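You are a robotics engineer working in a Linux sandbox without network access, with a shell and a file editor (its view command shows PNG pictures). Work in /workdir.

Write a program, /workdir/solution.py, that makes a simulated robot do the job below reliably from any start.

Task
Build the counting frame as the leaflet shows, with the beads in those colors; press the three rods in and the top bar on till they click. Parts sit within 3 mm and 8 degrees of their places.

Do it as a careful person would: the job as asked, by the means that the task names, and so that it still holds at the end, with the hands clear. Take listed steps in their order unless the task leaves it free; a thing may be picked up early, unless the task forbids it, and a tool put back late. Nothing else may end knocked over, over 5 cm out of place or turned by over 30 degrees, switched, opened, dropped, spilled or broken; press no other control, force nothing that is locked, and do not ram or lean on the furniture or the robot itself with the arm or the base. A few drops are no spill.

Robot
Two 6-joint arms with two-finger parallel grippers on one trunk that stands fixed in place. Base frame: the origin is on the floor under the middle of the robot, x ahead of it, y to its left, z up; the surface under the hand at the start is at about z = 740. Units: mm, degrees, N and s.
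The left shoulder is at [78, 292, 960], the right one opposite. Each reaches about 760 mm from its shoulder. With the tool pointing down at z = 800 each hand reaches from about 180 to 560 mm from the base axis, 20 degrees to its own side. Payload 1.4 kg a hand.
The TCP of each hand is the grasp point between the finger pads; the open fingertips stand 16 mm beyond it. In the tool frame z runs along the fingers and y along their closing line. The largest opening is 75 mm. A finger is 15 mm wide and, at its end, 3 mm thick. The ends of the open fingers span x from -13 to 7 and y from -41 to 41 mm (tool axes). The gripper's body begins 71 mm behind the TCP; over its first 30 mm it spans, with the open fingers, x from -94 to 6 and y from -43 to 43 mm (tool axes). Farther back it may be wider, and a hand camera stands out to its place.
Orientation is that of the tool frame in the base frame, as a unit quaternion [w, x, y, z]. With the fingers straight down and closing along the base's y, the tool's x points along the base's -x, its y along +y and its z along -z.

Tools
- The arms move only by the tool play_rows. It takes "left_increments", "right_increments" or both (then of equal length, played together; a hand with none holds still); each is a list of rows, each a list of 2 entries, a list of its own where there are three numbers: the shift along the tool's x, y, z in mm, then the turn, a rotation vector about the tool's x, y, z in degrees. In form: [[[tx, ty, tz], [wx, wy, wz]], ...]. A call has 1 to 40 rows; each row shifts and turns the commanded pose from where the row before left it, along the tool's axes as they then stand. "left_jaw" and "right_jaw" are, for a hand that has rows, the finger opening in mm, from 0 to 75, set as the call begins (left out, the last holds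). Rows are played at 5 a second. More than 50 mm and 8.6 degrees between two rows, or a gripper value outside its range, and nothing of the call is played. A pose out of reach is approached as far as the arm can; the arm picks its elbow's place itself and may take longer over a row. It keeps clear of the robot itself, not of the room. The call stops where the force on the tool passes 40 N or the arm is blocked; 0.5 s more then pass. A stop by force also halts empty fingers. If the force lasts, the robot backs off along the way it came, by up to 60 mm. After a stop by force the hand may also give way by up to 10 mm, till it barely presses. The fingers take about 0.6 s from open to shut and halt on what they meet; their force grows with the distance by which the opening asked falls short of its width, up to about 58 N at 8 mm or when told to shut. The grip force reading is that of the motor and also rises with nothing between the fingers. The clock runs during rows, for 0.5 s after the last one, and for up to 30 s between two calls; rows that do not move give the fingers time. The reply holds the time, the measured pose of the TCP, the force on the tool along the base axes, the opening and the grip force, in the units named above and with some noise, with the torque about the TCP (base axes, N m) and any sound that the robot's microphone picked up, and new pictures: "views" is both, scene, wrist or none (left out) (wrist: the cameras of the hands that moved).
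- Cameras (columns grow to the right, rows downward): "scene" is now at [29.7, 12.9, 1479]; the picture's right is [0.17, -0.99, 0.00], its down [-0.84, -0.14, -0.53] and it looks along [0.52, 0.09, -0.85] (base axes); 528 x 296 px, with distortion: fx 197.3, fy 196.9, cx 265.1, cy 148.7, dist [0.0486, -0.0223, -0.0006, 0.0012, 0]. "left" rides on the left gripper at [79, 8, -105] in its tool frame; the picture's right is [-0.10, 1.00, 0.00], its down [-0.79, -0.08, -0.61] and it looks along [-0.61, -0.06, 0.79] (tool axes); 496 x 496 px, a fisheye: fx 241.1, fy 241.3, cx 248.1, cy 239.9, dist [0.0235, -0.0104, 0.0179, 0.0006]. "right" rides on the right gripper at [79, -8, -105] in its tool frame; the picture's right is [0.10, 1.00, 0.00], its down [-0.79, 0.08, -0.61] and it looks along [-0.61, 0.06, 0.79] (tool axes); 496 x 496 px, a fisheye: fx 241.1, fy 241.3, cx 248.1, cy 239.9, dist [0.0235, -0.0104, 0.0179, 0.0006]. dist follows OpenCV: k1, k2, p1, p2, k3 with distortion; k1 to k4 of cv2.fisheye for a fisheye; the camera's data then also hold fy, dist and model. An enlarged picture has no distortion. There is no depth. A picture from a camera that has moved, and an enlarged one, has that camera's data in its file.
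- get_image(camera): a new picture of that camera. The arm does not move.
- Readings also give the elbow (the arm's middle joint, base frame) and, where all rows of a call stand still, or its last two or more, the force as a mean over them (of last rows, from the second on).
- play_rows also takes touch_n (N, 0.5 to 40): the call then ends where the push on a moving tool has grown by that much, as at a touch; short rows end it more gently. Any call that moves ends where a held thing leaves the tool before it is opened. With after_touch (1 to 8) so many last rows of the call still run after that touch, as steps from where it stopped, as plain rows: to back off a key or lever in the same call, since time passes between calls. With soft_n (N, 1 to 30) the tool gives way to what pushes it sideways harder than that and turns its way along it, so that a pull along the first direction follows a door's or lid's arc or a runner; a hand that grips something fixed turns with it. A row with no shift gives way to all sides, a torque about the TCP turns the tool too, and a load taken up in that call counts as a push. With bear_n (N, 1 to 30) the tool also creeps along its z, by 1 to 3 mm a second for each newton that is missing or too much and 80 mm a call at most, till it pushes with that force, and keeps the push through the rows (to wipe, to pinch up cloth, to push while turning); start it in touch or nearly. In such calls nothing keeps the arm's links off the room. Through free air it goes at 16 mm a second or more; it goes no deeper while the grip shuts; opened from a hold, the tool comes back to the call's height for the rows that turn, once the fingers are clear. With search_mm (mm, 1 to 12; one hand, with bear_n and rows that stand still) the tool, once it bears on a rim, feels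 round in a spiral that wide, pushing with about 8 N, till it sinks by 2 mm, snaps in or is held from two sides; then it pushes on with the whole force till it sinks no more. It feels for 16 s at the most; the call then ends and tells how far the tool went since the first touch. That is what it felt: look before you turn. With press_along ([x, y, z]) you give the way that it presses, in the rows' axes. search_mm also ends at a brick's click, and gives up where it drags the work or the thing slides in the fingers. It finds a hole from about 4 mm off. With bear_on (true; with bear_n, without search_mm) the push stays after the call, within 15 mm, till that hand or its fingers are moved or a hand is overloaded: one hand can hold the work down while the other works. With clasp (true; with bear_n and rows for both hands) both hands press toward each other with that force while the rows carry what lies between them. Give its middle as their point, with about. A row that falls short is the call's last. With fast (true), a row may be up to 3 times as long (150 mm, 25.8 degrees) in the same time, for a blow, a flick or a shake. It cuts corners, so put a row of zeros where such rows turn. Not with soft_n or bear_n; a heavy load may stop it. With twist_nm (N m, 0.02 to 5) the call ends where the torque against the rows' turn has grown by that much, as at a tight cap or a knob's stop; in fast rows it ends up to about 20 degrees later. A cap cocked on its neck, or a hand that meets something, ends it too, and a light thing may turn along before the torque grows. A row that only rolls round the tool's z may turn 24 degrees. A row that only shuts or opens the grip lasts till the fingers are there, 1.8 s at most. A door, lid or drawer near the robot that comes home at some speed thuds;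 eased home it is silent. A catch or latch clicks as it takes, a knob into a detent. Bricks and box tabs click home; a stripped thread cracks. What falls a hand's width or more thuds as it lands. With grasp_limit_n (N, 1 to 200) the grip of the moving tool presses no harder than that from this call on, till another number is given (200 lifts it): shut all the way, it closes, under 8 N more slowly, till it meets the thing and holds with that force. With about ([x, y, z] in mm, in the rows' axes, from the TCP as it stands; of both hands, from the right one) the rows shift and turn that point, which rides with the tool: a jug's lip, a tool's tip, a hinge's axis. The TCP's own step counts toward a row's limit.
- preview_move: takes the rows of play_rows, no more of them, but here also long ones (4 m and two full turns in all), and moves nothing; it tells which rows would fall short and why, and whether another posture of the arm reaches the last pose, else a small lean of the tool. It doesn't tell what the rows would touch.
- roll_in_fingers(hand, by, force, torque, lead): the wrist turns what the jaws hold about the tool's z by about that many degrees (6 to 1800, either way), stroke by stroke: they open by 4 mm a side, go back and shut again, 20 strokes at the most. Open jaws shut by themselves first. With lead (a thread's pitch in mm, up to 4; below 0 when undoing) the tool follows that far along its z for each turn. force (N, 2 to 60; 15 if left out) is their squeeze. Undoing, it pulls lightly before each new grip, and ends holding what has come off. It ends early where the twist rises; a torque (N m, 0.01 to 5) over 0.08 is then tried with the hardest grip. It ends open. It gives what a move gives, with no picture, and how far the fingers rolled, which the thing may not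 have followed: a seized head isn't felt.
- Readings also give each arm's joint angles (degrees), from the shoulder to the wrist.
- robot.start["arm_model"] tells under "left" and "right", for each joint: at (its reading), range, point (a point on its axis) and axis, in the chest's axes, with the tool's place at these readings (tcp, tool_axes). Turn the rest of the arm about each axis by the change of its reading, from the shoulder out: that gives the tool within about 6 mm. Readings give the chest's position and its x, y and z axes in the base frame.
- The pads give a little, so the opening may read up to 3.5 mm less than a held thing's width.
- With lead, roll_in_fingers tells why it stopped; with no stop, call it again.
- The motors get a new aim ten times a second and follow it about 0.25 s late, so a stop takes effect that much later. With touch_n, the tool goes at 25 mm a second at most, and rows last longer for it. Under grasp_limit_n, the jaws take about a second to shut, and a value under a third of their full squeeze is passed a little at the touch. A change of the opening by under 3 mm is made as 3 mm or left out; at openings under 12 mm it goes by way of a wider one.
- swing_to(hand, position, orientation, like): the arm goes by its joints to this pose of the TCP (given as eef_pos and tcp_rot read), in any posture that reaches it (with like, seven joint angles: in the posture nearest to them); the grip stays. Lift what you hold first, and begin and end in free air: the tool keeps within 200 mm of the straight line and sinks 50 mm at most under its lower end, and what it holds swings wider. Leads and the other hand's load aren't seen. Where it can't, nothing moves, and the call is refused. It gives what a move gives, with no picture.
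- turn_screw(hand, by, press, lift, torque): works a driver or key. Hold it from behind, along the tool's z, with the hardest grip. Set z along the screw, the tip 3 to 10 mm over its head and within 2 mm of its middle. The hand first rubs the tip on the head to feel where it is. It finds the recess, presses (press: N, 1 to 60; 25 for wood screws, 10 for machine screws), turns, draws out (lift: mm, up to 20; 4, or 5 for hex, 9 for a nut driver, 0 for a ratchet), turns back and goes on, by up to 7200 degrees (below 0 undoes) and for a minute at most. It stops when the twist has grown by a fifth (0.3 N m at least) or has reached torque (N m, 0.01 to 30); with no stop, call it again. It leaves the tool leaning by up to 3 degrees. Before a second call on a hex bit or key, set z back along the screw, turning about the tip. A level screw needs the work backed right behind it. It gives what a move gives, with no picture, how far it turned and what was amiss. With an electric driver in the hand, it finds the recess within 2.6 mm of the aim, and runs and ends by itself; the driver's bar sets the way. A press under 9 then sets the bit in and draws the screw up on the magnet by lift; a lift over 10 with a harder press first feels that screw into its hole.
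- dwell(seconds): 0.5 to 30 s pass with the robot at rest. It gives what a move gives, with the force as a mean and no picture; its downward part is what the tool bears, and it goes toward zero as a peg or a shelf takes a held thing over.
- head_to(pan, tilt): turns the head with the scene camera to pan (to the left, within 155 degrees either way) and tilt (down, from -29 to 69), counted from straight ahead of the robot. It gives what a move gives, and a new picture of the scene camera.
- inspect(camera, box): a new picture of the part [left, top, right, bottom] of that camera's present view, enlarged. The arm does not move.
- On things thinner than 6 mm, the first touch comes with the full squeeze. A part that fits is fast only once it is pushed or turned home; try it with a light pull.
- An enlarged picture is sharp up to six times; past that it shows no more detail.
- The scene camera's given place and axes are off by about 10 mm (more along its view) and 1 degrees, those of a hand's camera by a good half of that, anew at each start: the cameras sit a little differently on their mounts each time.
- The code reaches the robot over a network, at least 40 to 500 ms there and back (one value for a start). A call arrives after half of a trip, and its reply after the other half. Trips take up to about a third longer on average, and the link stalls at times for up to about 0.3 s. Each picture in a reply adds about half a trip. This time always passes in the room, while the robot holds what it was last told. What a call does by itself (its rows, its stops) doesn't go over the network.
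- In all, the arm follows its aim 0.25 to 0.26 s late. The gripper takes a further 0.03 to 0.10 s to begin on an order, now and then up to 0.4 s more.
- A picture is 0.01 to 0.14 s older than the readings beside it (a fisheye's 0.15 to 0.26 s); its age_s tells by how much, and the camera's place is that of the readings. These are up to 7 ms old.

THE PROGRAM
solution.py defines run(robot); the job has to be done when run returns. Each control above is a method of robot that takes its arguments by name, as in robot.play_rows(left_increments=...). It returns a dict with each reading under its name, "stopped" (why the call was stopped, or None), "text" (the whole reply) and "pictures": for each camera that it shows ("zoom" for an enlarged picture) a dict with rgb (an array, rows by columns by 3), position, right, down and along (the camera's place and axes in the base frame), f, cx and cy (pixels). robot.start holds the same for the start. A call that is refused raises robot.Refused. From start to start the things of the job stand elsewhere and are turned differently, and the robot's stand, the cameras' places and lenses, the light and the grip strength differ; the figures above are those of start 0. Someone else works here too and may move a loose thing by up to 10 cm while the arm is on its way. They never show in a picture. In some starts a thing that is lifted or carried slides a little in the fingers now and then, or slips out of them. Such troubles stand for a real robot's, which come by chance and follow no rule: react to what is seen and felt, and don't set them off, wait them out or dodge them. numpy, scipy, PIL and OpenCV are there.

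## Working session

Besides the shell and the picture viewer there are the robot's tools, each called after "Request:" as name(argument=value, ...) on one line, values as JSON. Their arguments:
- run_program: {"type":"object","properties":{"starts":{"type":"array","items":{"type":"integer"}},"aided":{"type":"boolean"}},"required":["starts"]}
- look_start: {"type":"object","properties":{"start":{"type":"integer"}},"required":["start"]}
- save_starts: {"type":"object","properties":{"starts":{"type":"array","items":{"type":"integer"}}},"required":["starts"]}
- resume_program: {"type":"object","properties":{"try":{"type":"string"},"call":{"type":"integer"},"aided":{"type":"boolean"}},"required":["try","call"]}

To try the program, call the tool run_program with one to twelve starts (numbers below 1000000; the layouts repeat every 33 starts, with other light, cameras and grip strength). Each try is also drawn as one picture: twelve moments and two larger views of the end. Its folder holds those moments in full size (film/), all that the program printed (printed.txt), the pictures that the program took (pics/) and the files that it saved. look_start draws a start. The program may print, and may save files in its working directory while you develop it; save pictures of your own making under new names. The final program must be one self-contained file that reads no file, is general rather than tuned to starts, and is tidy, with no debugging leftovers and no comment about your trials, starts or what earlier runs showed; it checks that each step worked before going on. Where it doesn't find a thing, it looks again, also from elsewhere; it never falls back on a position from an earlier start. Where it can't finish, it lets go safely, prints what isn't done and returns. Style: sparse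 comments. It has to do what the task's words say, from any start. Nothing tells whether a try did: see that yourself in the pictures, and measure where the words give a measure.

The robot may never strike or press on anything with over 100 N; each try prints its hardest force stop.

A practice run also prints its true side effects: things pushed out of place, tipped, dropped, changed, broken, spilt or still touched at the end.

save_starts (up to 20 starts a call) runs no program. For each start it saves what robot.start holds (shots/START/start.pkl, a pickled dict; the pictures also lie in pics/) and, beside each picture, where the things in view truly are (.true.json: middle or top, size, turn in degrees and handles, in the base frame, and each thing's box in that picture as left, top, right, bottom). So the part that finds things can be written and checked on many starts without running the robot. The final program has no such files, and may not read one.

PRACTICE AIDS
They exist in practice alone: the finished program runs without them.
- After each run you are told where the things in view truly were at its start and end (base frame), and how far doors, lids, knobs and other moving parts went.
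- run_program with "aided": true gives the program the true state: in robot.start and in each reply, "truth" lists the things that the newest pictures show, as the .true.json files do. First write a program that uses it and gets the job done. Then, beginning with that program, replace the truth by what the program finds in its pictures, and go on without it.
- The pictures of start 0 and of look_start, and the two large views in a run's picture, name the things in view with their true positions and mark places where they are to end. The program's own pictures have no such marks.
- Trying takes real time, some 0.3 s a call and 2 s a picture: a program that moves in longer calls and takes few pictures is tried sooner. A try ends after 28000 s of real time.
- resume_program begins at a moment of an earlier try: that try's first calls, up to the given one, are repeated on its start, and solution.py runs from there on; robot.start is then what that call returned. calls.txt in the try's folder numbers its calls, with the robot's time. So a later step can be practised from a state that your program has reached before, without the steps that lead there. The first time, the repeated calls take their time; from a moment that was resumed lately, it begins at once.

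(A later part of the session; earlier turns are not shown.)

```bash
cd /workdir && cat src/g_plan.py
```

```text
# ---------------------------------------------------------------- keeping clear

SLAB_FRONT, SLAB_HEIGHTS = 172.0, (775.0, 875.0)


class Body:
    """A hand and its load, each solid with the room that it is to keep."""

    def __init__(self, arm, gap, load=None, grip=None):
        solids, margins = list(hand_solids(arm.name, round(gap))), [1.5, 2.5, 4] * 2 + [6] * 5
        floors = [0, 2, 4] * 2 + [5] * 5
        if load is not None:
            solids += [Solid(carry(grip, s.points)) for s in load.model.solids]
        extra = [5] * (len(solids) - len(margins))
        self.normals = np.vstack([s.normals for s in solids])
        self.offsets = np.concatenate([s.offsets - m for s, m in zip(solids, margins + extra)])
        self.starts = np.cumsum([0] + [len(s.offsets) for s in solids[:-1]])
        self.points = np.vstack([s.points for s in solids])
        self.floors = np.concatenate([np.full(len(s.points), f) for s, f in zip(solids, floors + extra)])

    def room(self, T, balls, tips=0.0):
        """The least room to spare with the tool at T; the fingertips are given so much more."""
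        corners = carry(T, self.points)
        room = min(40.0, (corners[:, 2] - TABLE - np.where(self.floors, self.floors, -tips)).min())
        x, y, z = corners.T
        room = min(room, np.max([x - SLAB_FRONT, SLAB_HEIGHTS[0] - z, z - SLAB_HEIGHTS[1]], 0).min(),
                   norm([x - 60, np.abs(y) - 300, z - 960], axis=0).min() - 80)
        near = balls[((balls[:, :3] > corners.min(0) - 30) & (balls[:, :3] < corners.max(0) + 30)).all(1)]
        if len(near):
            out = (near[:, :3] - T[:3, 3]) @ (T[:3, :3] @ self.normals.T) + self.offsets
            room = min(room, (np.maximum.reduceat(out, self.starts, 1).min(1) - near[:, 3]).min())
        return room


def forearm_room(hand, q, balls):
    """The room left by the forearm, the wrist's link and the wrist's outer motor."""
    _, elbow, wrist, hub = chain(hand, q)[1]
    out = spin(2, -SIDE[hand] * q[0]) @ spin(1, q[1:4].sum() - 180)[:, 0]
    limbs = ((elbow, wrist, 58), (wrist, hub, 50), (hub, hub + 85 * out, 48))
    near = balls[balls[:, 2] > min(b[2] for _, b, _ in limbs) - 100, :3]
    room = 40.0
    for a, b, r in limbs if len(near) else ():
        s = np.clip((near - a) @ (b - a) / norm(b - a) ** 2, 0, 1)
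        room = min(room, norm(near - a - s[:, None] * (b - a), axis=1).min() - r - 6)
    return room


def within_reach(arm, T):
    for _ in range(25):
        q, spare = arm.joints(T)
        if spare > 2:
            return T
        T = shifted(T, (6 if q[2] < 100 else -6) * unit((60, 300 * SIDE[arm.name], T[2, 3]) - T[:3, 3]))
    return None


def sweep(hand, stops, pace):
    """Joint angles through these stops, so many mm apart at the tool."""
    path = []
    for a, b in zip(stops, stops[1:]):
        poses = [chain(hand, a + (b - a) * s)[0] for s in (0, 0.25, 0.5, 0.75, 1)]
        steps = np.array([step_of(inv(A) @ B) for A, B in zip(poses, poses[1:])])
        n = int(4 * max(norm(steps[:, :3], axis=1).max() / pace,
                        norm(steps[:, 3:], axis=1).max() / min(7.5, pace / 3))) + 1
        path += [a + (b - a) * (i + 1) / n for i in range(n)]
    return path


def route(arm, goal, body, balls):
    """Stops (joint angles) of a low, clear way to the goal, and the room along it."""
    start, name = arm.pose, arm.name
    ends = np.array([start[:3, 3], goal[:3, 3]])
    rooms = np.array([body.room(T, balls) for T in (start, goal)])

    def ways():
        yield []
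        for top in TABLE + np.array([70, 110, 150, 190, 230, 270, 330]):
            lifts = [raised(T, top - T[2, 3]) for T in (start, goal) if T[2, 3] < top]
            yield from ([T] for T in lifts)
            yield from [lifts] * (len(lifts) == 2)
            for back in (50, 120):
                yield [shifted(raised(T, max(0, top - T[2, 3])), -back * unit(T[:3, 2] * (1, 1, 0)))
                       for T in (start, goal)]
        rng = np.random.default_rng(0)
        for _ in range(60):
            yield [shifted(T, rng.uniform((-110, -90, 0), (40, 90, 200))) for T in (start, goal)]

    best = (-np.inf, None)
    for vias in ways():
        vias = [within_reach(arm, T) for T in vias]
        if any(T is None for T in vias):
            continue
        stops, least = [solve(name, T)[0] for T in [start] + vias + [goal]], np.inf
        for q in sweep(name, stops, 14):
            T = chain(name, q)[0]
            wanted = min(14, (rooms + 0.2 * norm(ends - T[:3, 3], axis=1)).min() - 1.5)
            least = min(least, min(body.room(T, balls), forearm_room(name, q, balls)) - wanted)
            if least < best[0]:
                break
        if least > best[0]:
            best = (least, stops)
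        if least >= 0:
            break
    return best[1], best[0]


# ---------------------------------------------------------------- ways to take and put

WIDTH = {"bead": 34.0, "beam": 28.0, "bar": 28.0, "rod": 12.0, "foot": 20.0}
OPEN = {"bead": 48.0, "beam": 42.0, "bar": 42.0, "rod": 30.0, "foot": 40.0}
TILTS = (0, 10, 20, 28, 35, 40, 44, 48, 51)
ROD_TOP = ROD_FOOT + ROD
ROD_END = np.array([0, 0, -ROD / 2])
LEAN = 15.0
MAKESHIFT = 20.0  # the cost of a grip that only serves to lay a part nearer


def tool_at(point, yaw, tilt, pad):
    R = tool_turn(yaw, tilt)
    return frame(point - R @ pad, R)


def table_grasp(point, yaw, tilt):
    """The tool's pose with the fingertips on both sides of a part's middle, just over what it lies on."""
    s, c = np.sin(np.radians(tilt)), np.cos(np.radians(tilt))
    x, corner = 6 * s - 1, 7.8 if tilt > 0 else -4.1
    return tool_at(point, yaw, tilt, (x, 0, 16 - (min(point[2] - TABLE, 8.5) - 2.5 - (corner - x) * s) / c))


def cost_at(arm, body, balls, poses, tips=0.0):
    """What it costs an arm to be at these poses, in reach, posture and room."""
    costs = []
    for T in poses:
        q, spare = arm.joints(T, 2)
        if spare < 0:
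            return np.inf
        costs.append(3 * np.exp(-spare / 8) + ((q[4] - 90) / 70) ** 2 + (q[5] / 130) ** 2
                     + max(0, q[2] - 140) / 10)
    room = forearm_room(arm.name, q, balls)
    for T in poses:
        room = min(room, body.room(T, balls, tips))
        if room < 0:
            return np.inf
    return max(costs) + 4 * np.exp(-room / 2.5)


class Hold:
    """A way to take a thing: the tool's pose in the thing's frame, and where it comes from."""

    def __init__(self, arm, thing, T, away, key, cost):
        self.arm, self.thing, self.away, self.key, self.cost = arm, thing, away, key, cost
        self.G = inv(thing.pose) @ T

    def tool(self, share=0.0):
        return shifted(self.thing.pose @ self.G, share * self.away)


def grasps(thing, finely):
    """Tool poses round a thing, each with its way in, what is alike for putting, and a cost."""
    T = thing.pose
    if thing.shape == "bead" and lean_of(T) > 14:
        for side, tilt in itertools.product((0, 180, 12, 192, -12, 168), (-35, -25, -15) + TILTS):
            tool = table_grasp(T[:3, 3], heading_of(T[:3, 2]) + side, tilt)
            yield tool, 48 * UP, (side, tilt), 1 + abs(wrap(side, 180)) / 12
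    elif thing.shape == "bead" and finely:
        for yaw, tilt, back in itertools.product(range(-90, 91, 3), range(30, 55, 2), (0, 14)):
            ahead = spin(2, yaw)[:, 0]
            tool = shifted(table_grasp(T[:3, 3], yaw, tilt), (finely - 1) * (UP / 2 - 3 * ahead))
            yield tool, 28 * UP - back * ahead, tilt, 1 + MAKESHIFT * (finely > 1)
    elif thing.shape == "bead":
        for yaw, tilt in itertools.product(range(-135, 136, 10), (-15,) + TILTS):
            yield table_grasp(T[:3, 3], yaw, tilt), 42 * UP, tilt, ((tilt - 20) / 35) ** 2
    elif thing.kind == "foot":
        for x, yaw, tilt, z in itertools.product((-POST_X, POST_X), range(-90, 91, 10), (45, 55, 62), (55, 70, 85)):
            tool = tool_at(carry(T, (x, 0, z)), yaw, tilt, (0, 0, 7))
            yield tool, 25 * UP - 60 * spin(2, yaw)[:, 0], x, (z - 55) / 15
    elif thing.kind != "rod":
        for side, tilt, off in itertools.product((0, 180), (-15,) + TILTS[:-1], (0, 21, -21, 61)):
            yaw = yaw_of(T) + side
            tool = table_grasp(T[:3, 3] - off * spin(2, yaw)[:, 0], yaw, tilt)
            blinding = off < 0 and tilt >= 40
            yield tool, 45 * UP, (tilt, off), ((tilt - 10) / 40) ** 2 + abs(off) / 25 + MAKESHIFT * blinding
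    elif lean_of(T) < 20:
        for yaw, tilt, z in itertools.product(range(-100, 101, 10), (35, 45, 55), (80, 92, 104)):
            tool = tool_at(carry(T, (0, 0, z - RACK_FLOOR - ROD / 2)), yaw, tilt, (-3, 0, 4))
            yield tool, 25 * UP - 60 * spin(2, yaw)[:, 0], (tilt, z), ((tilt - 45) / 20) ** 2 + (z - 80) / 20
    else:
        for side, tilt, off in itertools.product((0, 180), (-35, -28, -15) + TILTS, (-12, 5, 18)):
            yaw = heading_of(T[:3, 2]) + side
            yield table_grasp(carry(T, (0, 0, off)), yaw, tilt), 42 * UP, (side, tilt, off), abs(off - 5) / 30


def holds(arms, thing, balls, finely=0):
    found = []
    for arm in arms:
        body = Body(arm, OPEN[thing.shape])
        for T, away, key, cost in grasps(thing, finely):
            path = [T, shifted(T, 0.4 * away), shifted(T, away)] + [raised(T, 35)] * (thing.kind == "rod")
            found.append(Hold(arm, thing, T, away, key, cost + cost_at(arm, body, balls, path[::-1], 12)))
    found = sorted((h for h in found if h.cost < np.inf), key=lambda h: h.cost)
    return found if found or finely > 3 or thing.shape != "bead" else holds(arms, thing, balls, finely + 1)


def entry(thing, seat):
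    """How far over its seat a part first meets the frame."""
    top = {"rod": PLATE, "bead": ROD_TOP}.get(thing.shape, POST_TOP)
    return top + half_height(thing.kind) - seat[2, 3]


def leaning(T, lean):
    """A rod at T with its top leant by so many degrees, as a level vector, about its lower end."""
    end = carry(T, ROD_END)
    return frame(end, turn(np.cross(UP, lean))) @ shifted(T, -end)


def backed(T):
    return shifted(T, -45 * unit(T[:3, 2] * (1, 1, 0)))


def rod_leans(arm, T, balls):
    """Leans for a rod at T that are clear of the frame, best across the plane of the arm."""
    heading = -SIDE[arm.name] * arm.joints(frame(T[:3, 3], DOWN))[0][0]
    for off, side in itertools.product((0, 15, -15, 30, -30), (90, -90)):
        lean = LEAN * spin(2, heading + side + off)[:, 0]
        rod = np.vstack([carry(leaning(T, lean * s), MODELS["rod"].balls[4:, :3]) for s in (0.6, 0.85, 1.1)])
        if (norm(rod[:, None] - balls[:, :3], axis=2) - balls[:, 3]).min() > 8:
            yield lean, abs(off) / 25


def best_put(arm, thing, G, seat, foot, balls):
    """The cost, the part's turn, and its height at release (for a rod, its lean) at a seat."""
    body, top, best = Body(arm, WIDTH[thing.shape] + 6), entry(thing, seat), (np.inf, -1, 0)
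    leans = list(rod_leans(arm, raised(foot @ seat, top), balls)) if thing.kind == "rod" else []
    most = {"bead": top - 20, "beam": 20}.get(thing.shape, 0)
    for yaw in range(0, 360, 180 if thing.shape in ("beam", "bar") else 10):
        T = foot @ seat @ flat(0, 0, 0, yaw)
        poses = [raised(T, z) @ G for z in (top + 14, (top + most) / 2, most)]
        if thing.kind == "rod":
            poses.append(backed(T @ G))
        cost = cost_at(arm, body, balls, poses)
        if cost >= best[0]:
            continue
        for lean, extra in leans:
            leant = [leaning(raised(T, z), lean * s) @ G for z, s in ((top + 10, 1), (top, 1), (top, 0.5))]
            best = min(best, (max(cost, cost_at(arm, body, balls, leant)) + extra, yaw, tuple(lean)))
        for z in [] if thing.kind == "rod" else list(np.arange(most, 1, -8)) + [0]:
            cost = max(cost, cost_at(arm, body, balls, [raised(T, z) @ G]))
            if cost >= best[0]:
                break
            best = min(best, (cost + (max(0, z - 40) / 25 if thing.shape == "bead" else z / 10), yaw, z))
    return best


def best_lay(arm, thing, G, spot, balls):
    """The cost of laying a part at this spot of the table, and its pose there, aslant if need be."""
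    body, best = Body(arm, OPEN[thing.shape]), (np.inf, spot)
    slants = {"bead": (0, 180, 25, -25, 205, 155), "rod": (0, 12, -12, 22, -22)}.get(thing.shape, (0,))
    for slant, yaw in itertools.product(slants, range(0, 360, 15 if thing.shape == "bead" else 180)):
        cost = abs(wrap(slant, 180)) / 12
        if cost < best[0]:
            T = resting(thing.kind, spot @ flat(0, 0, 0, yaw) @ frame(R=turn(slant * G[:3, 1])))
            cost += cost_at(arm, body, balls, [raised(T, z) @ G for z in (40, 15, 2)], 12)
            best = (cost, T) if cost < best[0] else best
    return best


def plan(arms, things, seat, foot, balls_without, puts):
    """The best hold by which one of these things can be brought straight to a seat."""
    best = (np.inf, None)
    for thing in things:
        balls = balls_without(thing)
        for hold in holds(arms, thing, balls):
            if hold.cost >= min(best[0], MAKESHIFT):
                break
            key = (hold.arm, hold.key, thing.shape == "bead" or thing)
            if key not in puts:
                puts[key] = best_put(hold.arm, thing, hold.G, seat, foot, balls)[0]
            if hold.cost + puts[key] < best[0]:
                best = (hold.cost + puts[key], hold)
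    return best


# ---------------------------------------------------------------- ways to pull things nearer

GYRATION = 85.0


def dragged(T, point, by):
    """The poses that a thing at T goes through as this point of it is pulled over the table."""
    n = int(norm(by) / 12) + 1
    for _ in range(n):
        lever = np.cross(UP, T[:3, :3] @ point) / GYRATION
        move = np.linalg.solve(np.eye(3) + np.outer(lever, lever), by / n)
        T = frame(T[:3, 3] + move, spin(2, np.degrees(lever @ move / GYRATION)) @ T[:3, :3])
        yield T


def room_on_table(thing, poses, balls):
    """The least level room between a thing at these poses and what else lies there."""
    low = balls[balls[:, 2] < TABLE + 40]
    P = np.vstack([thing.model.balls_at(T) for T in poses])
    P = P[P[:, 2] < TABLE + 40]
    far, i = cKDTree(low[:, :2]).query(P[:, :2])
    return (far - low[i, 3] - P[:, 3]).min()


def hooks(thing, yaw, tilt):
    """Points of a part, in a hole or past its far edge, where a fingertip can catch it."""
    if thing.shape == "bead" and lean_of(thing.pose) > 14:
        return [tuple((20 * spin(2, yaw)[:, 0] + 6 * UP) @ thing.pose[:3, :3])]
    if thing.kind == "bar":
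        across = spin(2, yaw)[:, 0] @ thing.pose[:3, 1]
        y = 17 * np.sign(across) + 11.5 * np.tan(np.radians(tilt)) * across
        return [(x, y, -3) for x in (-65, 0, 65) if abs(across) > 0.8]
    return [(x, 0, half_height(thing.kind) - 7) for x in ((-POST_X, 0, POST_X) if thing.kind == "beam" else (0,))]


def hook_holds(arms, thing, balls):
    """For each point that a fingertip can catch, the ways to do so and their headings."""
    found = {}
    for arm in arms:
        shut = Body(arm, 0)
        for yaw, tilt, roll in itertools.product(range(-90, 91, 6), range(30, 59, 4), (0, -35, 35, -70, 70)):
            R = tool_turn(yaw, tilt) @ spin(2, roll)
            for point in hooks(thing, yaw, tilt):
                T = frame(carry(thing.pose, point) - R @ (7.8, -2.8 * np.sign(roll), 16), R)
                cost = cost_at(arm, shut, balls, [raised(T, 25), T], 12) + abs(roll) / 70
                if cost < np.inf:
                    found.setdefault(round(point[0] / 50), []).append(Hold(arm, thing, T, 25 * UP, (yaw, point), cost))
    return [sorted(options, key=lambda hold: hold.cost) for options in found.values()]


def best_rake(arms, thing, balls, ground):
    """A hold for the shut fingertips, a pull and the part's pose after it, to where it can be taken."""
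    found, stand_in, shut = [], Thing(thing.kind, Belief()), {arm: Body(arm, 0) for arm in arms}
    near = min(8, room_on_table(thing, [thing.pose], balls) - 2)
    lengths, aside = ((30, 60), 25) if thing.kind == "bar" else ((20, 40, 60, 85, 115, 150), 80)
    for options, length, way in itertools.product(hook_holds(arms, thing, balls), lengths, range(-105, 106, 15)):
        by = -length * spin(2, way)[:, 0]
        poses = list(dragged(thing.pose, options[0].key[1], by))
        if room_on_table(thing, poses, balls) < near or norm(ground - poses[-1][:2, 3], axis=1).min() > 15:
            continue
        for hold in [hold for hold in options if abs(hold.key[0] - way) < aside][:25]:
            path = [shifted(hold.tool(), s * by) for s in (0.25, 0.5, 0.75, 1)]
            cost = max(hold.cost, cost_at(hold.arm, shut[hold.arm], balls, path, 12))
            if cost < np.inf:
                gain = by @ unit((60, 300 * SIDE[hold.arm.name], TABLE) - thing.pose[:3, 3])
                found.append((cost + abs(hold.key[0] - way) / 60 - gain / 30, hold, by, poses[-1]))
                break
    best = (np.inf, None)
    for cost, hold, by, T in sorted(found, key=lambda rake: rake[0])[:30]:
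        stand_in.put(T)
        then = min([h.cost for h in holds(arms, stand_in, balls)] + [12])
        if cost + then < best[0]:
            best = (cost + then, (hold, by, T))
        if then < 2.5:
            break
    return best[1]


def bar_reach(arms, foot):
    """The reach to spare where the long parts are held over the posts."""
    return max(arm.joints(tool_at(carry(foot, (0, 0, POST_TOP + 22)), yaw_of(foot) + side, tilt, (3, 0, 12)))[1]
               for arm in arms for side in (0, 180) for tilt in (10, 28, 40, 48))


def best_haul(arms, foot, balls):
    """A hold on a post, a pull and the foot's pose after it, that bring the frame within reach."""
    options = holds(arms, foot, np.vstack([balls, foot.model.balls_at(foot.pose)]))
    best = (np.inf, None)
    for hold in {(h.arm, h.key): h for h in options[::-1]}.values():
        for length, way in itertools.product((20, 32, 45), range(120, 241, 20)):
            by = length * spin(2, way)[:, 0]
            poses = list(dragged(foot.pose, (hold.key, 0, 0), by))
            path = [shifted(hold.tool(s), by) for s in (0, 1)]
            cost = (hold.cost + cost_at(hold.arm, Body(hold.arm, OPEN["foot"]), balls, path) + length / 30
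                    - min(bar_reach(arms, poses[-1]), 30) / 3 + max(0, 5 - room_on_table(foot, poses, balls)) / 3)
            if cost < best[0]:
                best = (cost, (hold, by, poses[-1]))
    return best[1]
```

```bash
cd /workdir && sed -n 1,300p src/h_job.py
```

```text
# ---------------------------------------------------------------- the job

STEPS = ([("rod", c, 0) for c in range(3)]
         + [(colour, c, level) for c, colour in enumerate(COLUMNS) for level in range(4)]
         + [("beam", 1, 0)] + [("yellow", c, 0) for c in range(3)] + [("bar", 1, 0)])
PARKED = {name: frame((210, 470 * s, 1000), tool_turn(20 * s, 0)) for name, s in SIDE.items()}
SIGHTINGS = (((330, 170, 960), -15, 0), ((360, 20, 940), -70, 15),
             ((330, 280, 880), 0, -10), ((430, 240, 900), -20, 35))
IN_HAND = np.array([2, 0.3, 2, 0.7, 3, 0.7])
SWEEP = ((0, 2.5), (0.6, 2.5), (1.2, 2.5), (1.8, 2.5), (2.3, 2.2), (2.7, 1.6), (3.1, 1), (3.5, 0.4))
TRIES = 7


class Job(World):
    def __init__(self, robot):
        super().__init__(robot)
        self.fitted, self.busy, self.pics = {}, None, []

    # ------------------------------------------------------------ moving and looking

    def park(self, arm):
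        if norm(arm.miss(PARKED[arm.name])) > 25:
            self.travel(arm, PARKED[arm.name], alone=False)

    def park_both(self):
        for arm in self.arms:
            self.park(arm)

    def travel(self, arm, goal, gap=None, alone=True):
        for other in self.arms:
            if alone and other is not arm:
                self.park(other)
        body = Body(arm, max(arm.gap, gap or 0), arm.held, arm.held and arm.held.own)
        stops, room = route(arm, goal, body, self.balls())
        if room < 0: note(f"room{room:.0f}") #dbg
        if room < -12:
            raise Trouble("there is no clear way")
        qs = [arm.joints(chain(arm.name, q)[0])[0] for q in sweep(arm.name, stops, 30)]
        qs.insert(-1, 0.25 * qs[max(len(qs) - 2, 0)] + 0.75 * qs[-1])
        arm.go(qs, gap)

    def settle(self, arm, T, within, about=(0, 0, 0)):
        for _ in range(3):
            if norm(arm.miss(T, about) * (1, 1, 0.5)) > within:
                arm.line(T, 6)
        if norm(arm.miss(T, about)[:2]) > 2.5: note("m", arm.miss(T, about)) #dbg

    def look(self, arm, *things, others=0, closely=None):
        """Takes pictures, which have to show these things; returns how far off they were."""
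        pic = self.photo(arm)
        self.pics = [pic]
        if closely is not None:
            corner = np.clip(pic.project(closely) - 80, 0, pic.size - 160)
            self.pics.append(self.photo(arm, np.r_[corner, corner + 160]))
        before = [inv(arm.pose) @ t.pose for t in things]
        for thing in [t for t in self.in_view(pic) if t not in things][:others]:
            self.sight(arm, [pic], thing)
        for thing in things:
            least = 0.4 if thing is arm.held else 0.5
            fit = self.sight(arm, self.pics, thing, least)
            if not fit:
                note("retry", thing.kind, f"p{self.robot.n}") #dbg
                thing.loosen((6, 0, 6, 0, 10, 0) if thing is arm.held else SET_DOWN)
                self.belief.forget(arm.index[REST], 2.5 * WOBBLE, 0.7)
                fit = self.sight(arm, self.pics, thing, least)
            if not fit:
                raise Trouble(f"the {thing.kind} part is not where it was")
            if fit.share < least + 0.12: note(f"{thing.kind[:2]}{fit.share * 100:.0f}") #dbg
        off = max(norm((inv(arm.pose) @ t.pose - T)[:3, 3]) for t, T in zip(things, before))
        if off > 3: note(f"d{off:.0f}") #dbg
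        return off

    def survey(self):
        self.park_both()
        whole, pics = self.scene_pictures()
        for thing in self.placed():
            if not self.sight(self.head, pics, thing, 0.55) and not self.hidden(self.head, whole, thing):
                note("lost", thing.kind, thing.pose[:2, 3].round()) #dbg
                thing.lose()
        self.hints = []
        self.find(self.head, pics)
        self.map_clutter(whole)
        if self.lost(): note("missing", [t.kind for t in self.lost()]) #dbg

    def lookout(self, point):
        """An arm and a pose from which its camera looks freely at this point of the table."""
        balls, best = self.balls(), (np.inf, None, None)
        tall = balls[(balls[:, 2] > TABLE + 16) & (norm(balls[:, :3] - point, axis=1) > 25)]
        for arm in self.arms:
            body = Body(arm, 75, arm.held, arm.held and arm.held.own)
            for yaw, tilt, away, up in itertools.product(range(-60, 61, 20), (0, 20, 40), (0, 50, 110), (130, 200)):
                T = frame(point + spin(2, yaw) @ (-away, 0, up), tool_turn(yaw, tilt))
                eye = (T @ arm.nominal)[:3, 3]
                ray = unit(eye - point)
                if not -25 < np.degrees(np.arccos(ray[2])) - tilt < 25:
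                    continue
                free = np.min(norm(np.cross(tall[:, :3] - point, ray), axis=1) - tall[:, 3], initial=25)
                cost = norm(eye - point) / 100 - free / 6 + 5 * bool(arm.held)
                if cost < best[0]:
                    best = min(best, (cost + cost_at(arm, body, balls, [T]), arm, T), key=lambda view: view[0])
        return best[1:]

    def search(self, found):
        """Looks with the hands' cameras at likely places, then all over, till enough is found."""
        places = [p for _, kind, p in sorted(self.hints, key=lambda hint: -hint[0]) if self.lost(kind)][:6]
        places += [t.last for t in self.lost() if t.last is not None]
        places += [(x, y, 0) for x in (640, 480, 320) for y in (-80, 100, -260, 280)]
        missing = len(self.lost())
        for x, y, _ in places:
            if found():
                break
            arm, T = self.lookout(np.array([x, y, TABLE + 8]))
            note("search", round(x), round(y)) #dbg
            if arm:
                self.travel(arm, T, None if arm.held else 75)
                pic = self.photo(arm)
                for thing in self.in_view(pic)[:4]:
                    self.sight(arm, [pic], thing)
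                self.find(arm, [pic])
        if len(self.lost()) < missing:
            self.park_both()
            self.map_clutter(self.photo(self.head))

    def calibrate(self, arm):
        s = SIDE[arm.name]
        for i, (place, yaw, tilt) in enumerate(SIGHTINGS):
            self.travel(arm, frame(np.multiply(place, (1, s, 1)), tool_turn(yaw * s, tilt)), 75 if i < 2 else 36)
            pic = self.photo(arm)
            self.sight_fingers(arm, [pic])
            if i < 2:
                self.get_bearings(arm, pic)
            seen = [self.sight(arm, [pic], t) for t in self.in_view(self.placed_picture(arm, pic), 360)[:9]]
            if sum(map(bool, seen)) < 0.6 * len(seen): note(f"{sum(map(bool, seen))}/{len(seen)}") #dbg

    def recover(self):
        """Backs out of tight places, sees what the hands still hold, and looks at it all anew."""
        for arm in self.arms:
            arm.wait()
            if arm.held and not arm.grips(arm.held):
                note("DROPPED") #dbg
                arm.held.lose()
                arm.held = None
            if arm.way_out:
                (T, gap), arm.way_out = arm.way_out, None
                if not arm.held:
                    arm.wait(jaw=gap)
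                arm.line(T)
        self.survey()

    # ------------------------------------------------------------ taking and laying down

    def approach(self, hold, gap):
        """Brings the fingers to a thing, by sight."""
        arm, thing = hold.arm, hold.thing.holder or hold.thing
        if hold.cost > 5: note(f"{arm.name[0].upper()}{hold.key}c{hold.cost:.0f}".replace(" ", "")) #dbg
        self.travel(arm, hold.tool(1), gap)
        arm.way_out = (hold.tool(1), gap)
        for _ in range(3):
            try:
                off = self.look(arm, thing, others=2)
            except Trouble:
                self.doubt(thing)
                self.find(arm, self.pics)
                raise
            arm.line(hold.tool(0.7), 8)
            if off < 2.5:
                break
        arm.line(hold.tool(), 8)
        self.settle(arm, hold.tool(), 1.8)

    def grip(self, hold):
        hold.arm.wait(4, jaw=0)
        if not hold.arm.grips(hold.thing):
            hold.thing.lose()
            raise Trouble(f"the fingers missed the {hold.thing.kind} part")

    def take(self, hold):
        arm, thing = hold.arm, hold.thing
        self.approach(hold, OPEN[thing.shape])
        before = arm.pose
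        self.grip(hold)
        own = inv(arm.pose) @ thing.pose
        y, z = np.array([0, 1, 0]), unit(own[:3, 2] * (1, 0, 1))
        thing.put(frame(own[:3, 3] * (1, 0, 1), np.c_[np.cross(y, z), y, z]), IN_HAND, arm)
        thing.loosen(np.multiply((0.5, 0, 0.5, 0, 0, 0), norm(arm.miss(before) @ before[:3, :3] * (1, 0, 1))))
        arm.held, arm.tries = thing, 0
        arm.way_out = (raised(arm.pose, 42) if thing.kind == "rod" else shifted(arm.pose, hold.away), OPEN[thing.shape])
        self.back_out(arm)

    def back_out(self, arm):
        arm.line(arm.way_out[0], 10)
        arm.way_out = None

    def spots(self, arm, thing):
        """Poses where a thing could lie on the table clear of all else, the handiest first."""
        balls = self.balls(thing)
        others, ground = cKDTree(balls[balls[:, 2] < TABLE + 60, :2]), cKDTree(self.ground)
        found = []
        for x, y in self.ground[::7]:
            for yaw in (0,) if thing.shape == "bead" else range(0, 360 if thing.kind == "rod" else 180, 30):
                T = lying(thing.kind, x, y, yaw)
                P = carry(T, thing.model.balls[:, :3])[:, :2]
                room = others.query(P)[0].min()
                if room > 24 and ground.query(P)[0].max() < 8:
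                    reach = np.hypot(x - 60, y - 300 * SIDE[arm.name])
                    found.append((abs(reach - 460) / 100 + abs(y) / 400 + 30 / min(room, 60), T))
        return [T for _, T in sorted(found, key=lambda pair: pair[0])]

    def lay_for(self, arm, thing, G, seat=None):
        """A pose to lay a thing in with this grip, from where it can be brought to the seat."""
        balls, puts, tried = self.balls(thing), {}, []
        stand_in = Thing(thing.kind, Belief())
        for spot in self.spots(arm, thing):
            if any(norm((spot - T)[:3, 3]) < 30 and np.allclose(spot[:3, :3], T[:3, :3]) for T in tried):
                continue
            cost, T = best_lay(arm, thing, G, spot, balls)
            if cost < 5:
                stand_in.put(spot)
                if seat is None or plan(self.arms, [stand_in], seat, self.foot.pose, lambda _: balls, puts)[1]:
                    return T
                tried.append(spot)
                if len(tried) > 12:
                    break
        return None

    def lay_down(self, arm, T):
        thing = arm.held
        note("lay", T[:2, 3].round()) #dbg
        self.travel(arm, raised(T, 40) @ inv(thing.own))
        arm.way_out = (arm.pose, OPEN[thing.shape])
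        pic = self.photo(arm)
        for seen in [thing] + self.in_view(pic)[:4]:
            self.sight(arm, [pic], seen, 0.4)
        arm.line(raised(T, 10) @ inv(thing.own), 10)
        arm.line(raised(T, -1) @ inv(thing.own), 4)
        arm.wait(jaw=OPEN[thing.shape])
        thing.put(lying(thing.kind, *thing.pose[:2, 3], heading_of(T[:3, 2 * (thing.kind == "rod")])), SET_DOWN)
        arm.held = None
        self.back_out(arm)

    def relay(self, things, seat):
        """Moves one of these things to where it is handier, if it can."""
        for thing in things:
            options = holds(self.arms, thing, self.balls(thing))
            for hold in list({(h.arm, h.key): h for h in options[::-1]}.values())[::-1][:6]:
                T = self.lay_for(hold.arm, thing, hold.G, seat)
                if T is not None:
                    self.take(hold)
                    self.lay_down(hold.arm, best_lay(hold.arm, thing, inv(thing.own), T, self.balls())[1])
                    return True
        return False

    def rake(self, things):
        """Pulls one of these things nearer with the shut fingertips, if it can."""
        for thing in things:
            choice = thing.kind != "rod" and best_rake(self.arms, thing, self.balls(thing), self.ground)
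            if choice:
                (hold, by, T), arm = choice, choice[0].arm
                note("rake", thing.kind, thing.pose[:2, 3].round(), by[:2].round()) #dbg
                self.approach(hold, 0)
                arm.way_out = (shifted(hold.tool(1), by / 2), 0)
                pull = (shifted(hold.tool(), by), unit(by) - 3 * UP, int(norm(by) / 4))
                arm.press([(hold.tool(), -3 * UP, 4), pull], (7.8, 0, 16))
                arm.way_out = (raised(arm.pose, 35), 0)
                self.back_out(arm)
                thing.lose()
                thing.last = T[:3, 3]
                self.find(arm, [self.photo(arm)])
                self.survey()
                return True
        return False

    def haul(self):
        """Pulls the foot a little nearer by one of its posts."""
        choice = best_haul(self.arms, self.foot, self.balls(self.foot))
        if not choice:
            raise Trouble("the foot is out of reach")
        (hold, by, T), arm = choice, choice[0].arm
        note("haul", round(bar_reach(self.arms, self.foot.pose)), by[:2].round(), T[:2, 3].round(), round(yaw_of(T))) #dbg
        self.approach(hold, OPEN["foot"])
        self.grip(hold)
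        way, goal = unit(by), shifted(arm.pose, by)
        arm.press([(arm.pose, 5 * way, 3), (goal, 6 * way, int(norm(by) / 4))])
        for force in (8, 10, 12, 14):
            if arm.miss(goal) @ way > 6:
                arm.press([(goal, force * way, 3)])
        note(arm.miss(goal)) #dbg
        arm.press([(arm.pose, 0 * way, 4)])
        arm.way_out = (shifted(arm.pose, hold.away), OPEN["foot"])
        arm.wait(jaw=OPEN["foot"])
        self.back_out(arm)
        self.foot.put(T, (8, 8, 0.4, 0.3, 0.3, 4))
        self.survey()
        note(self.foot.pose[:2, 3].round(), round(yaw_of(self.foot.pose))) #dbg

    def is_awkward(self, thing):
        """Whether a part lies where the growing frame would put it out of reach."""
        built = joined([("foot", np.eye(4))] + [(step[0], seat_for(*step)) for step in STEPS[:-2]])
        later = [built.balls_at(self.foot.pose), self.balls(thing, self.foot, self.rack)]
        options = holds(self.arms, thing, np.vstack(later + [MODELS["rack"].balls_at(t.pose) for t in self.placed("rack")]))
```

```bash
cd /workdir && sed -n 301,600p src/h_job.py; cat dev.py drop.py
```

```text
        return not options or options[0].cost > 5

    def lay_out(self):
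        """Moves the parts that would be hard to get at later."""
        self.empty_hands()
        self.find_foot()
        for thing in self.things:
            for _ in range(3):
                if thing.kind in ("foot", "rack", "rod") or thing.base is None or not self.is_awkward(thing):
                    break
                note("behind", thing.kind, thing.pose[:2, 3].round()) #dbg
                if not (self.relay([thing], None) or self.rake([thing])):
                    break

    def find_foot(self):
        """Makes sure that the foot's place is known, and within reach."""
        for _ in range(6):
            self.search(lambda: self.foot.base is not None)
            if self.foot.base is None:
                raise Trouble("the foot can't be found")
            if bar_reach(self.arms, self.foot.pose) > (4 if self.fitted else 10):
                return
            self.empty_hands()
            self.haul()

    def fetch(self, kind, seat):
        """Returns an arm that holds such a part in a way that can bring it to the seat."""
        for arm in self.arms:
            if arm.held and (arm.held.kind != kind or arm.tries >= 2 or self.put_for(arm, seat)[0] == np.inf):
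                self.put_away(arm)
            if arm.held:
                return arm

        def loose():
            return [t for t in self.things if t.kind == kind and t.base is not None
                    and t not in self.fitted.values() and (t.holder or t).base is not None]

        for _ in range(6):
            self.search(loose)
            hold = plan(self.arms, loose(), seat, self.foot.pose, self.balls, {})[1]
            if hold:
                self.take(hold)
                return hold.arm
            if not (self.relay(loose(), seat) or self.rake(loose())):
                break
        if not loose():
            raise Trouble(f"a {kind} part can't be found")
        for thing in loose():
            self.doubt(thing)
        raise Trouble(f"no {kind} part is within reach")

    def put_away(self, arm):
        T = self.lay_for(arm, arm.held, inv(arm.held.own))
        if T is None:
            raise Trouble(f"there is no place to lay the {arm.held.kind} part down")
        self.lay_down(arm, T)

    # ------------------------------------------------------------ fitting

    def put_for(self, arm, seat):
        return best_put(arm, arm.held, inv(arm.held.own), seat, self.foot.pose, self.balls())

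    def mount(self, arm, step):
        """Brings the held part to its seat on the frame and lets go of it."""
        thing, seat = arm.held, seat_for(*step)
        cost, yaw, choice = self.put_for(arm, seat)
        arm.tries += 1
        if cost == np.inf:
            raise Trouble(f"the {thing.kind} part can't be brought to its place like this")
        top, gap = entry(thing, seat), WIDTH[thing.shape] + (16 if thing.kind == "rod" else 6)

        def aim(height, lean=0 * UP, aside=0):
            T = raised(self.foot.pose @ seat @ flat(0, 0, 0, yaw), height)
            return shifted(leaning(T, lean), aside) @ inv(thing.own)

        def height():
            point = ROD_END * (thing.kind == "rod")
            off = carry(thing.pose, point) - carry(self.foot.pose @ seat, point)
            return off[2] if norm(off[:2]) < 9 else top

        self.travel(arm, aim(top + 14))
        arm.way_out = (aim(top + 14), gap)
        (self.plug if thing.kind == "rod" else self.thread)(arm, aim, height, top, choice)
        arm.way_out = (backed(arm.pose) if thing.kind == "rod" else aim(top + 14), gap)
        arm.wait(jaw=gap)
        arm.held, self.fitted[step] = None, thing
        thing.put(seat, holder=self.foot)
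        self.back_out(arm)

    def press_home(self, arm, clicks):
        """Presses the held part down ever harder, till more than so many clicks were heard."""
        T, about = arm.pose, arm.held.own[:3, 3]
        for force in range(6, 35, 4):
            if arm.clicks > clicks or norm(arm.miss(T, about)) > 6 + 0.8 * force:
                break
            arm.press([(T, -force * UP, 4)], about)
        note(f"F{force - 4}") #dbg
        arm.press([(T, 0 * UP, 6)], about)
        return arm.clicks > clicks

    def thread(self, arm, aim, height, top, release):
        """Lowers a bead or a bar over the tips and down to where it is let go."""
        thing, clicks = arm.held, arm.clicks
        for _ in range(4):
            for _ in range(3):
                off = self.look(arm, thing, self.foot, closely=raised(thing.pose, -15)[:3, 3])
                arm.line(aim(top + 7), 5)
                if off < 1.5:
                    break
            self.settle(arm, aim(top + 7), 1.0)
            for level in sorted({max(top - 16, release), release}, reverse=True):
                arm.line(aim(level), 4 if level >= top - 16 else 8)
                for push in (1, 2, 3, 2, 3, 4):
                    if height() > top - 4:
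                        way = unit(arm.miss(aim(top), thing.own[:3, 3]) * (1, 1, 0))
                        arm.press([(aim(top - 3), push * way - 2 * UP, 4)], thing.own[:3, 3])
                        note("n") #dbg
                if height() > level + 5:
                    arm.line(aim(level - 2), 4)
                if height() > max(level + 5, (top - 15) * (thing.shape == "bead")):
                    note(f"stuck{top - height():.0f}") #dbg
                    break
            else:
                if thing.kind != "bar" or self.press_home(arm, clicks):
                    return
            arm.line(aim(top + 14), 8)
            thing.loosen(IN_HAND)
        raise Trouble(f"the {thing.kind} part doesn't go on")

    def plug(self, arm, aim, height, top, lean):
        """Sets a rod's leaning end on the rim of its hole, slides it in, rights it and presses."""
        rod, lean, clicks, touched = arm.held, np.array(lean), arm.clicks, None
        way, hole = unit(lean), carry(inv(self.foot.pose) @ aim(top) @ rod.own, ROD_END)

        def look(*things):
            return self.look(arm, *things, self.foot, closely=carry(rod.pose, ROD_END + 10 * UP))

        for dither in (0, 0, 1.5, -1.5, 3, -3):
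            side = dither * np.cross(UP, way)
            start = side - 5 * way
            for _ in range(3):
                arm.line(aim(top + 10, lean, start), 6)
                if look(rod) < 2:
                    break
            if touched is not None:
                rod.pin(ROD_END, touched, hole + UP * lean_of(inv(touched) @ rod.own) / 10, [2], 3)
            end = carry(rod.own, ROD_END)
            arm.line(aim(top + 4, lean, start), 3)
            self.settle(arm, aim(top + 4, lean, start), 1.2, end)
            idle = arm.bearing()
            arm.press([(aim(top, lean, start), 0 * UP, 3), (aim(top - 1, lean, start), -1.5 * UP, 2)], end)
            for push, down in SWEEP:
                arm.press([(aim(top - 1, lean, side), push * way - down * UP, 3)], end)
                past = arm.miss(aim(top), end) @ way < -3 - push
                if past or push > 1.5 and arm.bearing() - idle < 3.3:
                    break
            note(f"s{push}:{-arm.miss(aim(top), end) @ way:.0f}:{arm.reply[arm.name + '_force'][2] - idle:.0f}") #dbg
            if not past:
                arm.press([(aim(top - 3), 1.5 * way - 3 * UP, 8), (aim(top - 6), -3 * UP, 3)], end)
            if height() < top - 3 and not past:
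                arm.press([(aim(2), -3 * UP, 4)], end)
                sunk = top - height() - GIVE * (arm.bearing() - idle)
                note(f"k{sunk:.0f}") #dbg
                if sunk > 4:
                    look()
                    rod.loosen((0, 0, 0, 0.3, 3, 0))
                    rod.pin(ROD_END + 4 * UP, inv(arm.pose) @ self.foot.pose, hole, [0, 1], 8)
                    arm.press([(aim(2), -3 * UP, 4)], end)
                    if height() < top - 5 and self.press_home(arm, clicks):
                        return
            note(f"miss{height():.0f}") #dbg
            look()
            touched = inv(arm.pose) @ self.foot.pose
            arm.line(raised(arm.pose, top + 12 - height()), 4)
            rod.loosen((0.5, 0, 1, 0.3, 2.5, 0))
        raise Trouble("a rod doesn't go into its hole")

    def is_seated(self, arm, step):
        """Looks at a seat from the frame's long side, from several places if need be."""
        kind, seat = step[0], seat_for(*step)
        body, balls = Body(arm, max(arm.gap, 30)), self.balls()
        square, upper = wrap(yaw_of(self.foot.pose) + 90, 180), raised(seat, half_height(kind))[:3, 3]
        for yaws in ((0, -15, 15, -30, 30), (25, 40, 10), (-25, -40, -10)):
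            point = carry(self.foot.pose, upper)
            views = [(frame(point + spin(2, square + yaw) @ (-away, 0, up), tool_turn(square + yaw, 46)),
                      (abs(yaw - yaws[0]) + away + up) / 20)
                     for yaw in yaws for away in (60, 90) for up in (35, 60, 100)]
            cost, i = min((extra + cost_at(arm, body, balls, [T]), i) for i, (T, extra) in enumerate(views))
            if cost < np.inf:
                self.travel(arm, views[i][0], max(arm.gap, 30))
                self.look(arm, self.foot, closely=point if kind in BEADS else None)
                if self.shows_seated(arm, self.pics, kind, seat):
                    return True
        return False

    # ------------------------------------------------------------ the whole

    def begin(self):
        for arm in self.arms:
            arm.line(PARKED[arm.name], 30)
        self.robot.head_to(pan=-6, tilt=60)
        self.survey()
        for arm in self.arms:
            self.calibrate(arm)
        self.search(lambda: not self.lost())

    def adopt(self, step):
        """Sees whether a part that slipped over its seat went there; what must click is taken anew."""
        seat = seat_for(*step)
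        for thing in self.lost(step[0]):
            if (thing.last is not None and norm(thing.last[:2] - (self.foot.pose @ seat)[:2, 3]) < 20
                    and self.is_seated(self.busy, step)):
                note("adopted") #dbg
                if thing.kind in ("rod", "bar"):
                    thing.put(self.foot.pose @ raised(seat, 2), (1, 1, 2, 1, 1, 1))
                else:
                    self.fitted[step] = thing
                    thing.put(seat, holder=self.foot)
                return

    def do(self, step):
        self.find_foot()
        if step not in self.fitted:
            self.adopt(step)
        if step not in self.fitted:
            self.busy = self.fetch(step[0], seat_for(*step))
            self.mount(self.busy, step)
        if not self.is_seated(self.busy, step):
            self.fitted.pop(step).lose()
            raise Trouble(f"the {step[0]} part is not in its place")

    def persist(self, action, *arguments):
        """Does something, again and again after trouble; returns the last trouble if it fails."""
        trouble = None
        for _ in range(TRIES):
            try:
                if trouble:
                    self.recover()
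                action(*arguments)
                return None
            except (Trouble, self.robot.Refused) as error:
                note(f"\n  !! #{len(self.robot.log)} p{self.robot.n} {error} !!") #dbg
                trouble = error
        return trouble

    def empty_hands(self):
        for arm in self.arms:
            if arm.held:
                self.put_away(arm)

    def withdraw(self):
        self.empty_hands()
        self.park_both()

    def build(self):
        trouble = self.persist(self.begin) or self.persist(self.lay_out)
        for step in STEPS:
            note(f"|{STEPS.index(step)}") #dbg
            trouble = trouble or self.persist(self.do, step)
            if trouble:
                print(f"Not finished, as {trouble}. Still to be fitted:",
                      ", ".join(s[0] for s in STEPS[STEPS.index(step):]))
                break
        else:
            print("The counting frame is built.")
        self.persist(self.withdraw)


def run(robot):
    Job(robot).build()


import pickle,time,traceback
np.set_printoptions(precision=0,suppress=True,linewidth=200)
TRIES=5
def note(*a): print(*a,end=' ')
def extra(r): return [l for l in r['text'].split('\n') if l and not l.startswith(('left','right','chest','head','t:','stop','heard: snap'))] or ''
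class Log:
    def __init__(s,robot): s.r=robot;s.n=0;s.start=robot.start;s.Refused=robot.Refused;s.log=[('start',{},{k:v for k,v in robot.start.items() if k!='pictures'})]
    def __getattr__(s,n):
        def f(**k):
            r=getattr(s.r,n)(**k);s.log.append((n,k,{a:b for a,b in r.items() if a!='pictures'}))
            s.n+=n in('get_image','inspect')
            if n=='play_rows' and extra(r): note('<'+' '.join(extra(r)).replace('heard: ','')+'>')
            return r
        return f
run0=run
def wrapped(robot): return robot
def run(robot):
    L=Log(wrapped(robot));t=time.time()
    try: run0(L)
    finally: pickle.dump(L.log,open('log.pkl','wb'))


class Dropper:
    """dev only: lets go of parts on their way"""
    def __init__(s,robot):
        s.r=robot;s.start=robot.start;s.Refused=robot.Refused;key=round(sum(robot.start['left_eef_pos']))
        s.rng=np.random.default_rng(key+SEED);s.on=not any(abs(key-k)<1 for k in SPARED);s.count={h:99 for h in HANDS}
        s.cmd={h:pose_read(robot.start,h) for h in HANDS}
    def __getattr__(s,n): return getattr(s.r,n)
    def rows(s,h,rows,**k):
        r=s.r.play_rows(**{h+'_increments':rows},**k)
        for a,b in rows: s.cmd[h]=s.cmd[h]@step(np.r_[a,b])
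        if r['stopped'] or any('out of reach' in x for x in r): s.cmd[h]=pose_read(r,h)
        s.gap=r[h+'_gripper_width'];return r
    def play_rows(s,**k):
        h='left' if 'left_increments' in k else 'right';rows=k.pop(h+'_increments')
        if h+'_jaw' in k: s.count[h]=0 if k[h+'_jaw']==0 else 99
        else: s.count[h]+=1
        if s.on and s.count[h]==2 and s.gap>8 and len(rows)>4 and s.rng.random()<(RATE[0] if s.gap>30 else RATE[1]):
            r=s.rows(h,rows[:s.rng.integers(1,min(len(rows),9))]);Z=[[[0,0,0],[0,0,0]]]
            s.rows(h,Z*(2 if s.gap>14 else 6),**{h+'_jaw':s.gap+(8 if s.gap>14 else 25)});r=s.rows(h,Z*3,**{h+'_jaw':0})
            v=step_of(inv(s.cmd[h])@pose_read(r,h));r=dict(s.rows(h,[[v[:3].tolist(),v[3:].tolist()]]))
            r['stopped']='let go at '+str(np.round(r[h+'_eef_pos']));return r
        return s.rows(h,rows,**k)
def wrapped(robot): return Dropper(robot)
SEED=0;RATE=(.2,.35);SPARED=(1545,1354,1349,1422)
```

```bash
cd /workdir && cat an54.py; cat ed.py; ls runs | tail -15; ls runs/027_start36 | head; df -h . | tail -1; cat rep.py
```

```text
exec(open('off.py').read())
import rep
for s in (36,42,46,50,33,35,40,52):
    run=f'runs/027_start{s}';fs=rep.files(run)[4:];L=[x for x in pickle.load(open(run+'/log.pkl','rb'))]
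    out=[];k=0
    for i,(n,a,r) in enumerate(L):
        if n not in('get_image','inspect'): continue
        k+=1
        if n=='inspect' and a['camera']!='scene':
            da,db=data(fs[k-2]),data(fs[k-1]);A,B=Picture(da,128),Picture(db,128)
            uv=np.moveaxis(np.indices(B.rgb.shape[:2])[::-1],0,-1)
            W=A.sample(A.pixels(B.rays(uv))).mean(2);Z=cv2.GaussianBlur(B.rgb.mean(2),(0,0),2)
            win=cv2.createHanningWindow((W.shape[1],250),cv2.CV_32F)
            M=np.eye(2,3,dtype=np.float32)
            try: cv2.findTransformECC(W[:250],Z[:250],M,cv2.MOTION_TRANSLATION)
            except cv2.error: continue
            out.append((k,*M[:,2],norm((A.read-B.read)[:3,3]),da.get('age_s',0),L[i-1][2].get('t',0)-L[i-2][2]['t'],len(list(L[i-2][1].values())[0])))
    o=np.array(out);m=norm(o[:,1:3]-np.median(o[:,1:3],0),axis=1)
    print(s,'median shift',np.median(o[:,1:3],0),'pctl',np.percentile(m,[50,90,100]),'read diff',np.percentile(o[:,3],[50,90,100]),'age',o[:,4].mean().round(2),'dt',np.median(o[:,5]).round(2))
    print('   ',[tuple(x.round(1).tolist()) for x in o[np.argsort(-m)[:3]]])
def sub(f,*pairs):
    f={'a':'a_geom','c':'c_vision','d':'d_models','e':'e_arm','f':'f_world','g':'g_plan','h':'h_job'}.get(f,f);f=f if '.' in f else f'/workdir/src/{f}.py'
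    s=open(f).read()
    for a,b in pairs:
        if isinstance(a,tuple): i=s.index(a[0]);j=s.index(a[1],i);s=s[:i]+b+s[j:]
        else:
            assert s.count(a)==1,(s.count(a),a);s=s.replace(a,b)
    open(f,'w').write(s)
026_start44
026_start5
026_start52
027_start33
027_start34
027_start35
027_start36
027_start39
027_start40
027_start42
027_start43
027_start46
027_start50
027_start51
027_start52
calls.txt
film
film.png
log.pkl
pics
printed.txt
solution.py
st
/dev/vda        252G  4.6G   77G   6% /
# rep.py RUN : replays a run with its own code and dumps the state before each look -> RUN/st/pNNN.pkl
import sys,glob,json,pickle,os,copy,io,contextlib
import cv2
def data(f):
    d=json.load(open(f[:-4]+'.json'));d['rgb']=cv2.imread(f)[...,::-1];return d
def files(run):
    return sorted(glob.glob(run+'/pics/*.png'),key=lambda f:int(f.split('/')[-1].split('_')[0]))
class End(BaseException): pass
class Replay:
    class Refused(Exception): pass
    def __init__(s,run):
        s.all=pickle.load(open(run+'/log.pkl','rb'));s.start=dict(s.all[0][2]);fs=files(run)
        s.start['pictures']={f[:-4].split('_')[-1]:data(f) for f in fs[:3]}
        s.files=fs[4:];s.n=0;s.log=[0]
    def __getattr__(s,name):
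        def f(**k):
            if len(s.log)>=len(s.all): raise End()
            n,a,r=s.all[len(s.log)];s.log.append(0)
            if n!=name: print('DIVERGED at',len(s.log),n,name);raise End()
            r=dict(r)
            if n in('get_image','inspect'):
                r['pictures']={k['camera'] if n=='get_image' else 'zoom':data(s.files[s.n])};s.n+=1
            return r
        return f
if __name__=='__main__':
    run_=sys.argv[1].rstrip('/')
    exec(open(run_+'/solution.py').read())
    os.makedirs(run_+'/st',exist_ok=True)
    R=Replay(run_)
    def dump(job,tag,args):
        rb=job.robot;job.robot=None;pics=job.__dict__.pop('pics',None)
        for a in job.arms: a.robot=None
        pickle.dump((job,tag,args),open(f'{run_}/st/p{R.n:03d}_{tag}.pkl','wb'))
        job.robot=rb;job.pics=pics
        for a in job.arms: a.robot=rb
    def hook(name):
        f0=getattr(Job,name)
        def f(self,*a,**k):
            dump(self,name,(a,k) if name!='search' else None);return f0(self,*a,**k)
        setattr(Job,name,f)
    for n in ('look','survey','fetch','calibrate'): hook(n)
    try: Job(R).build()
    except End: pass
    print()
```

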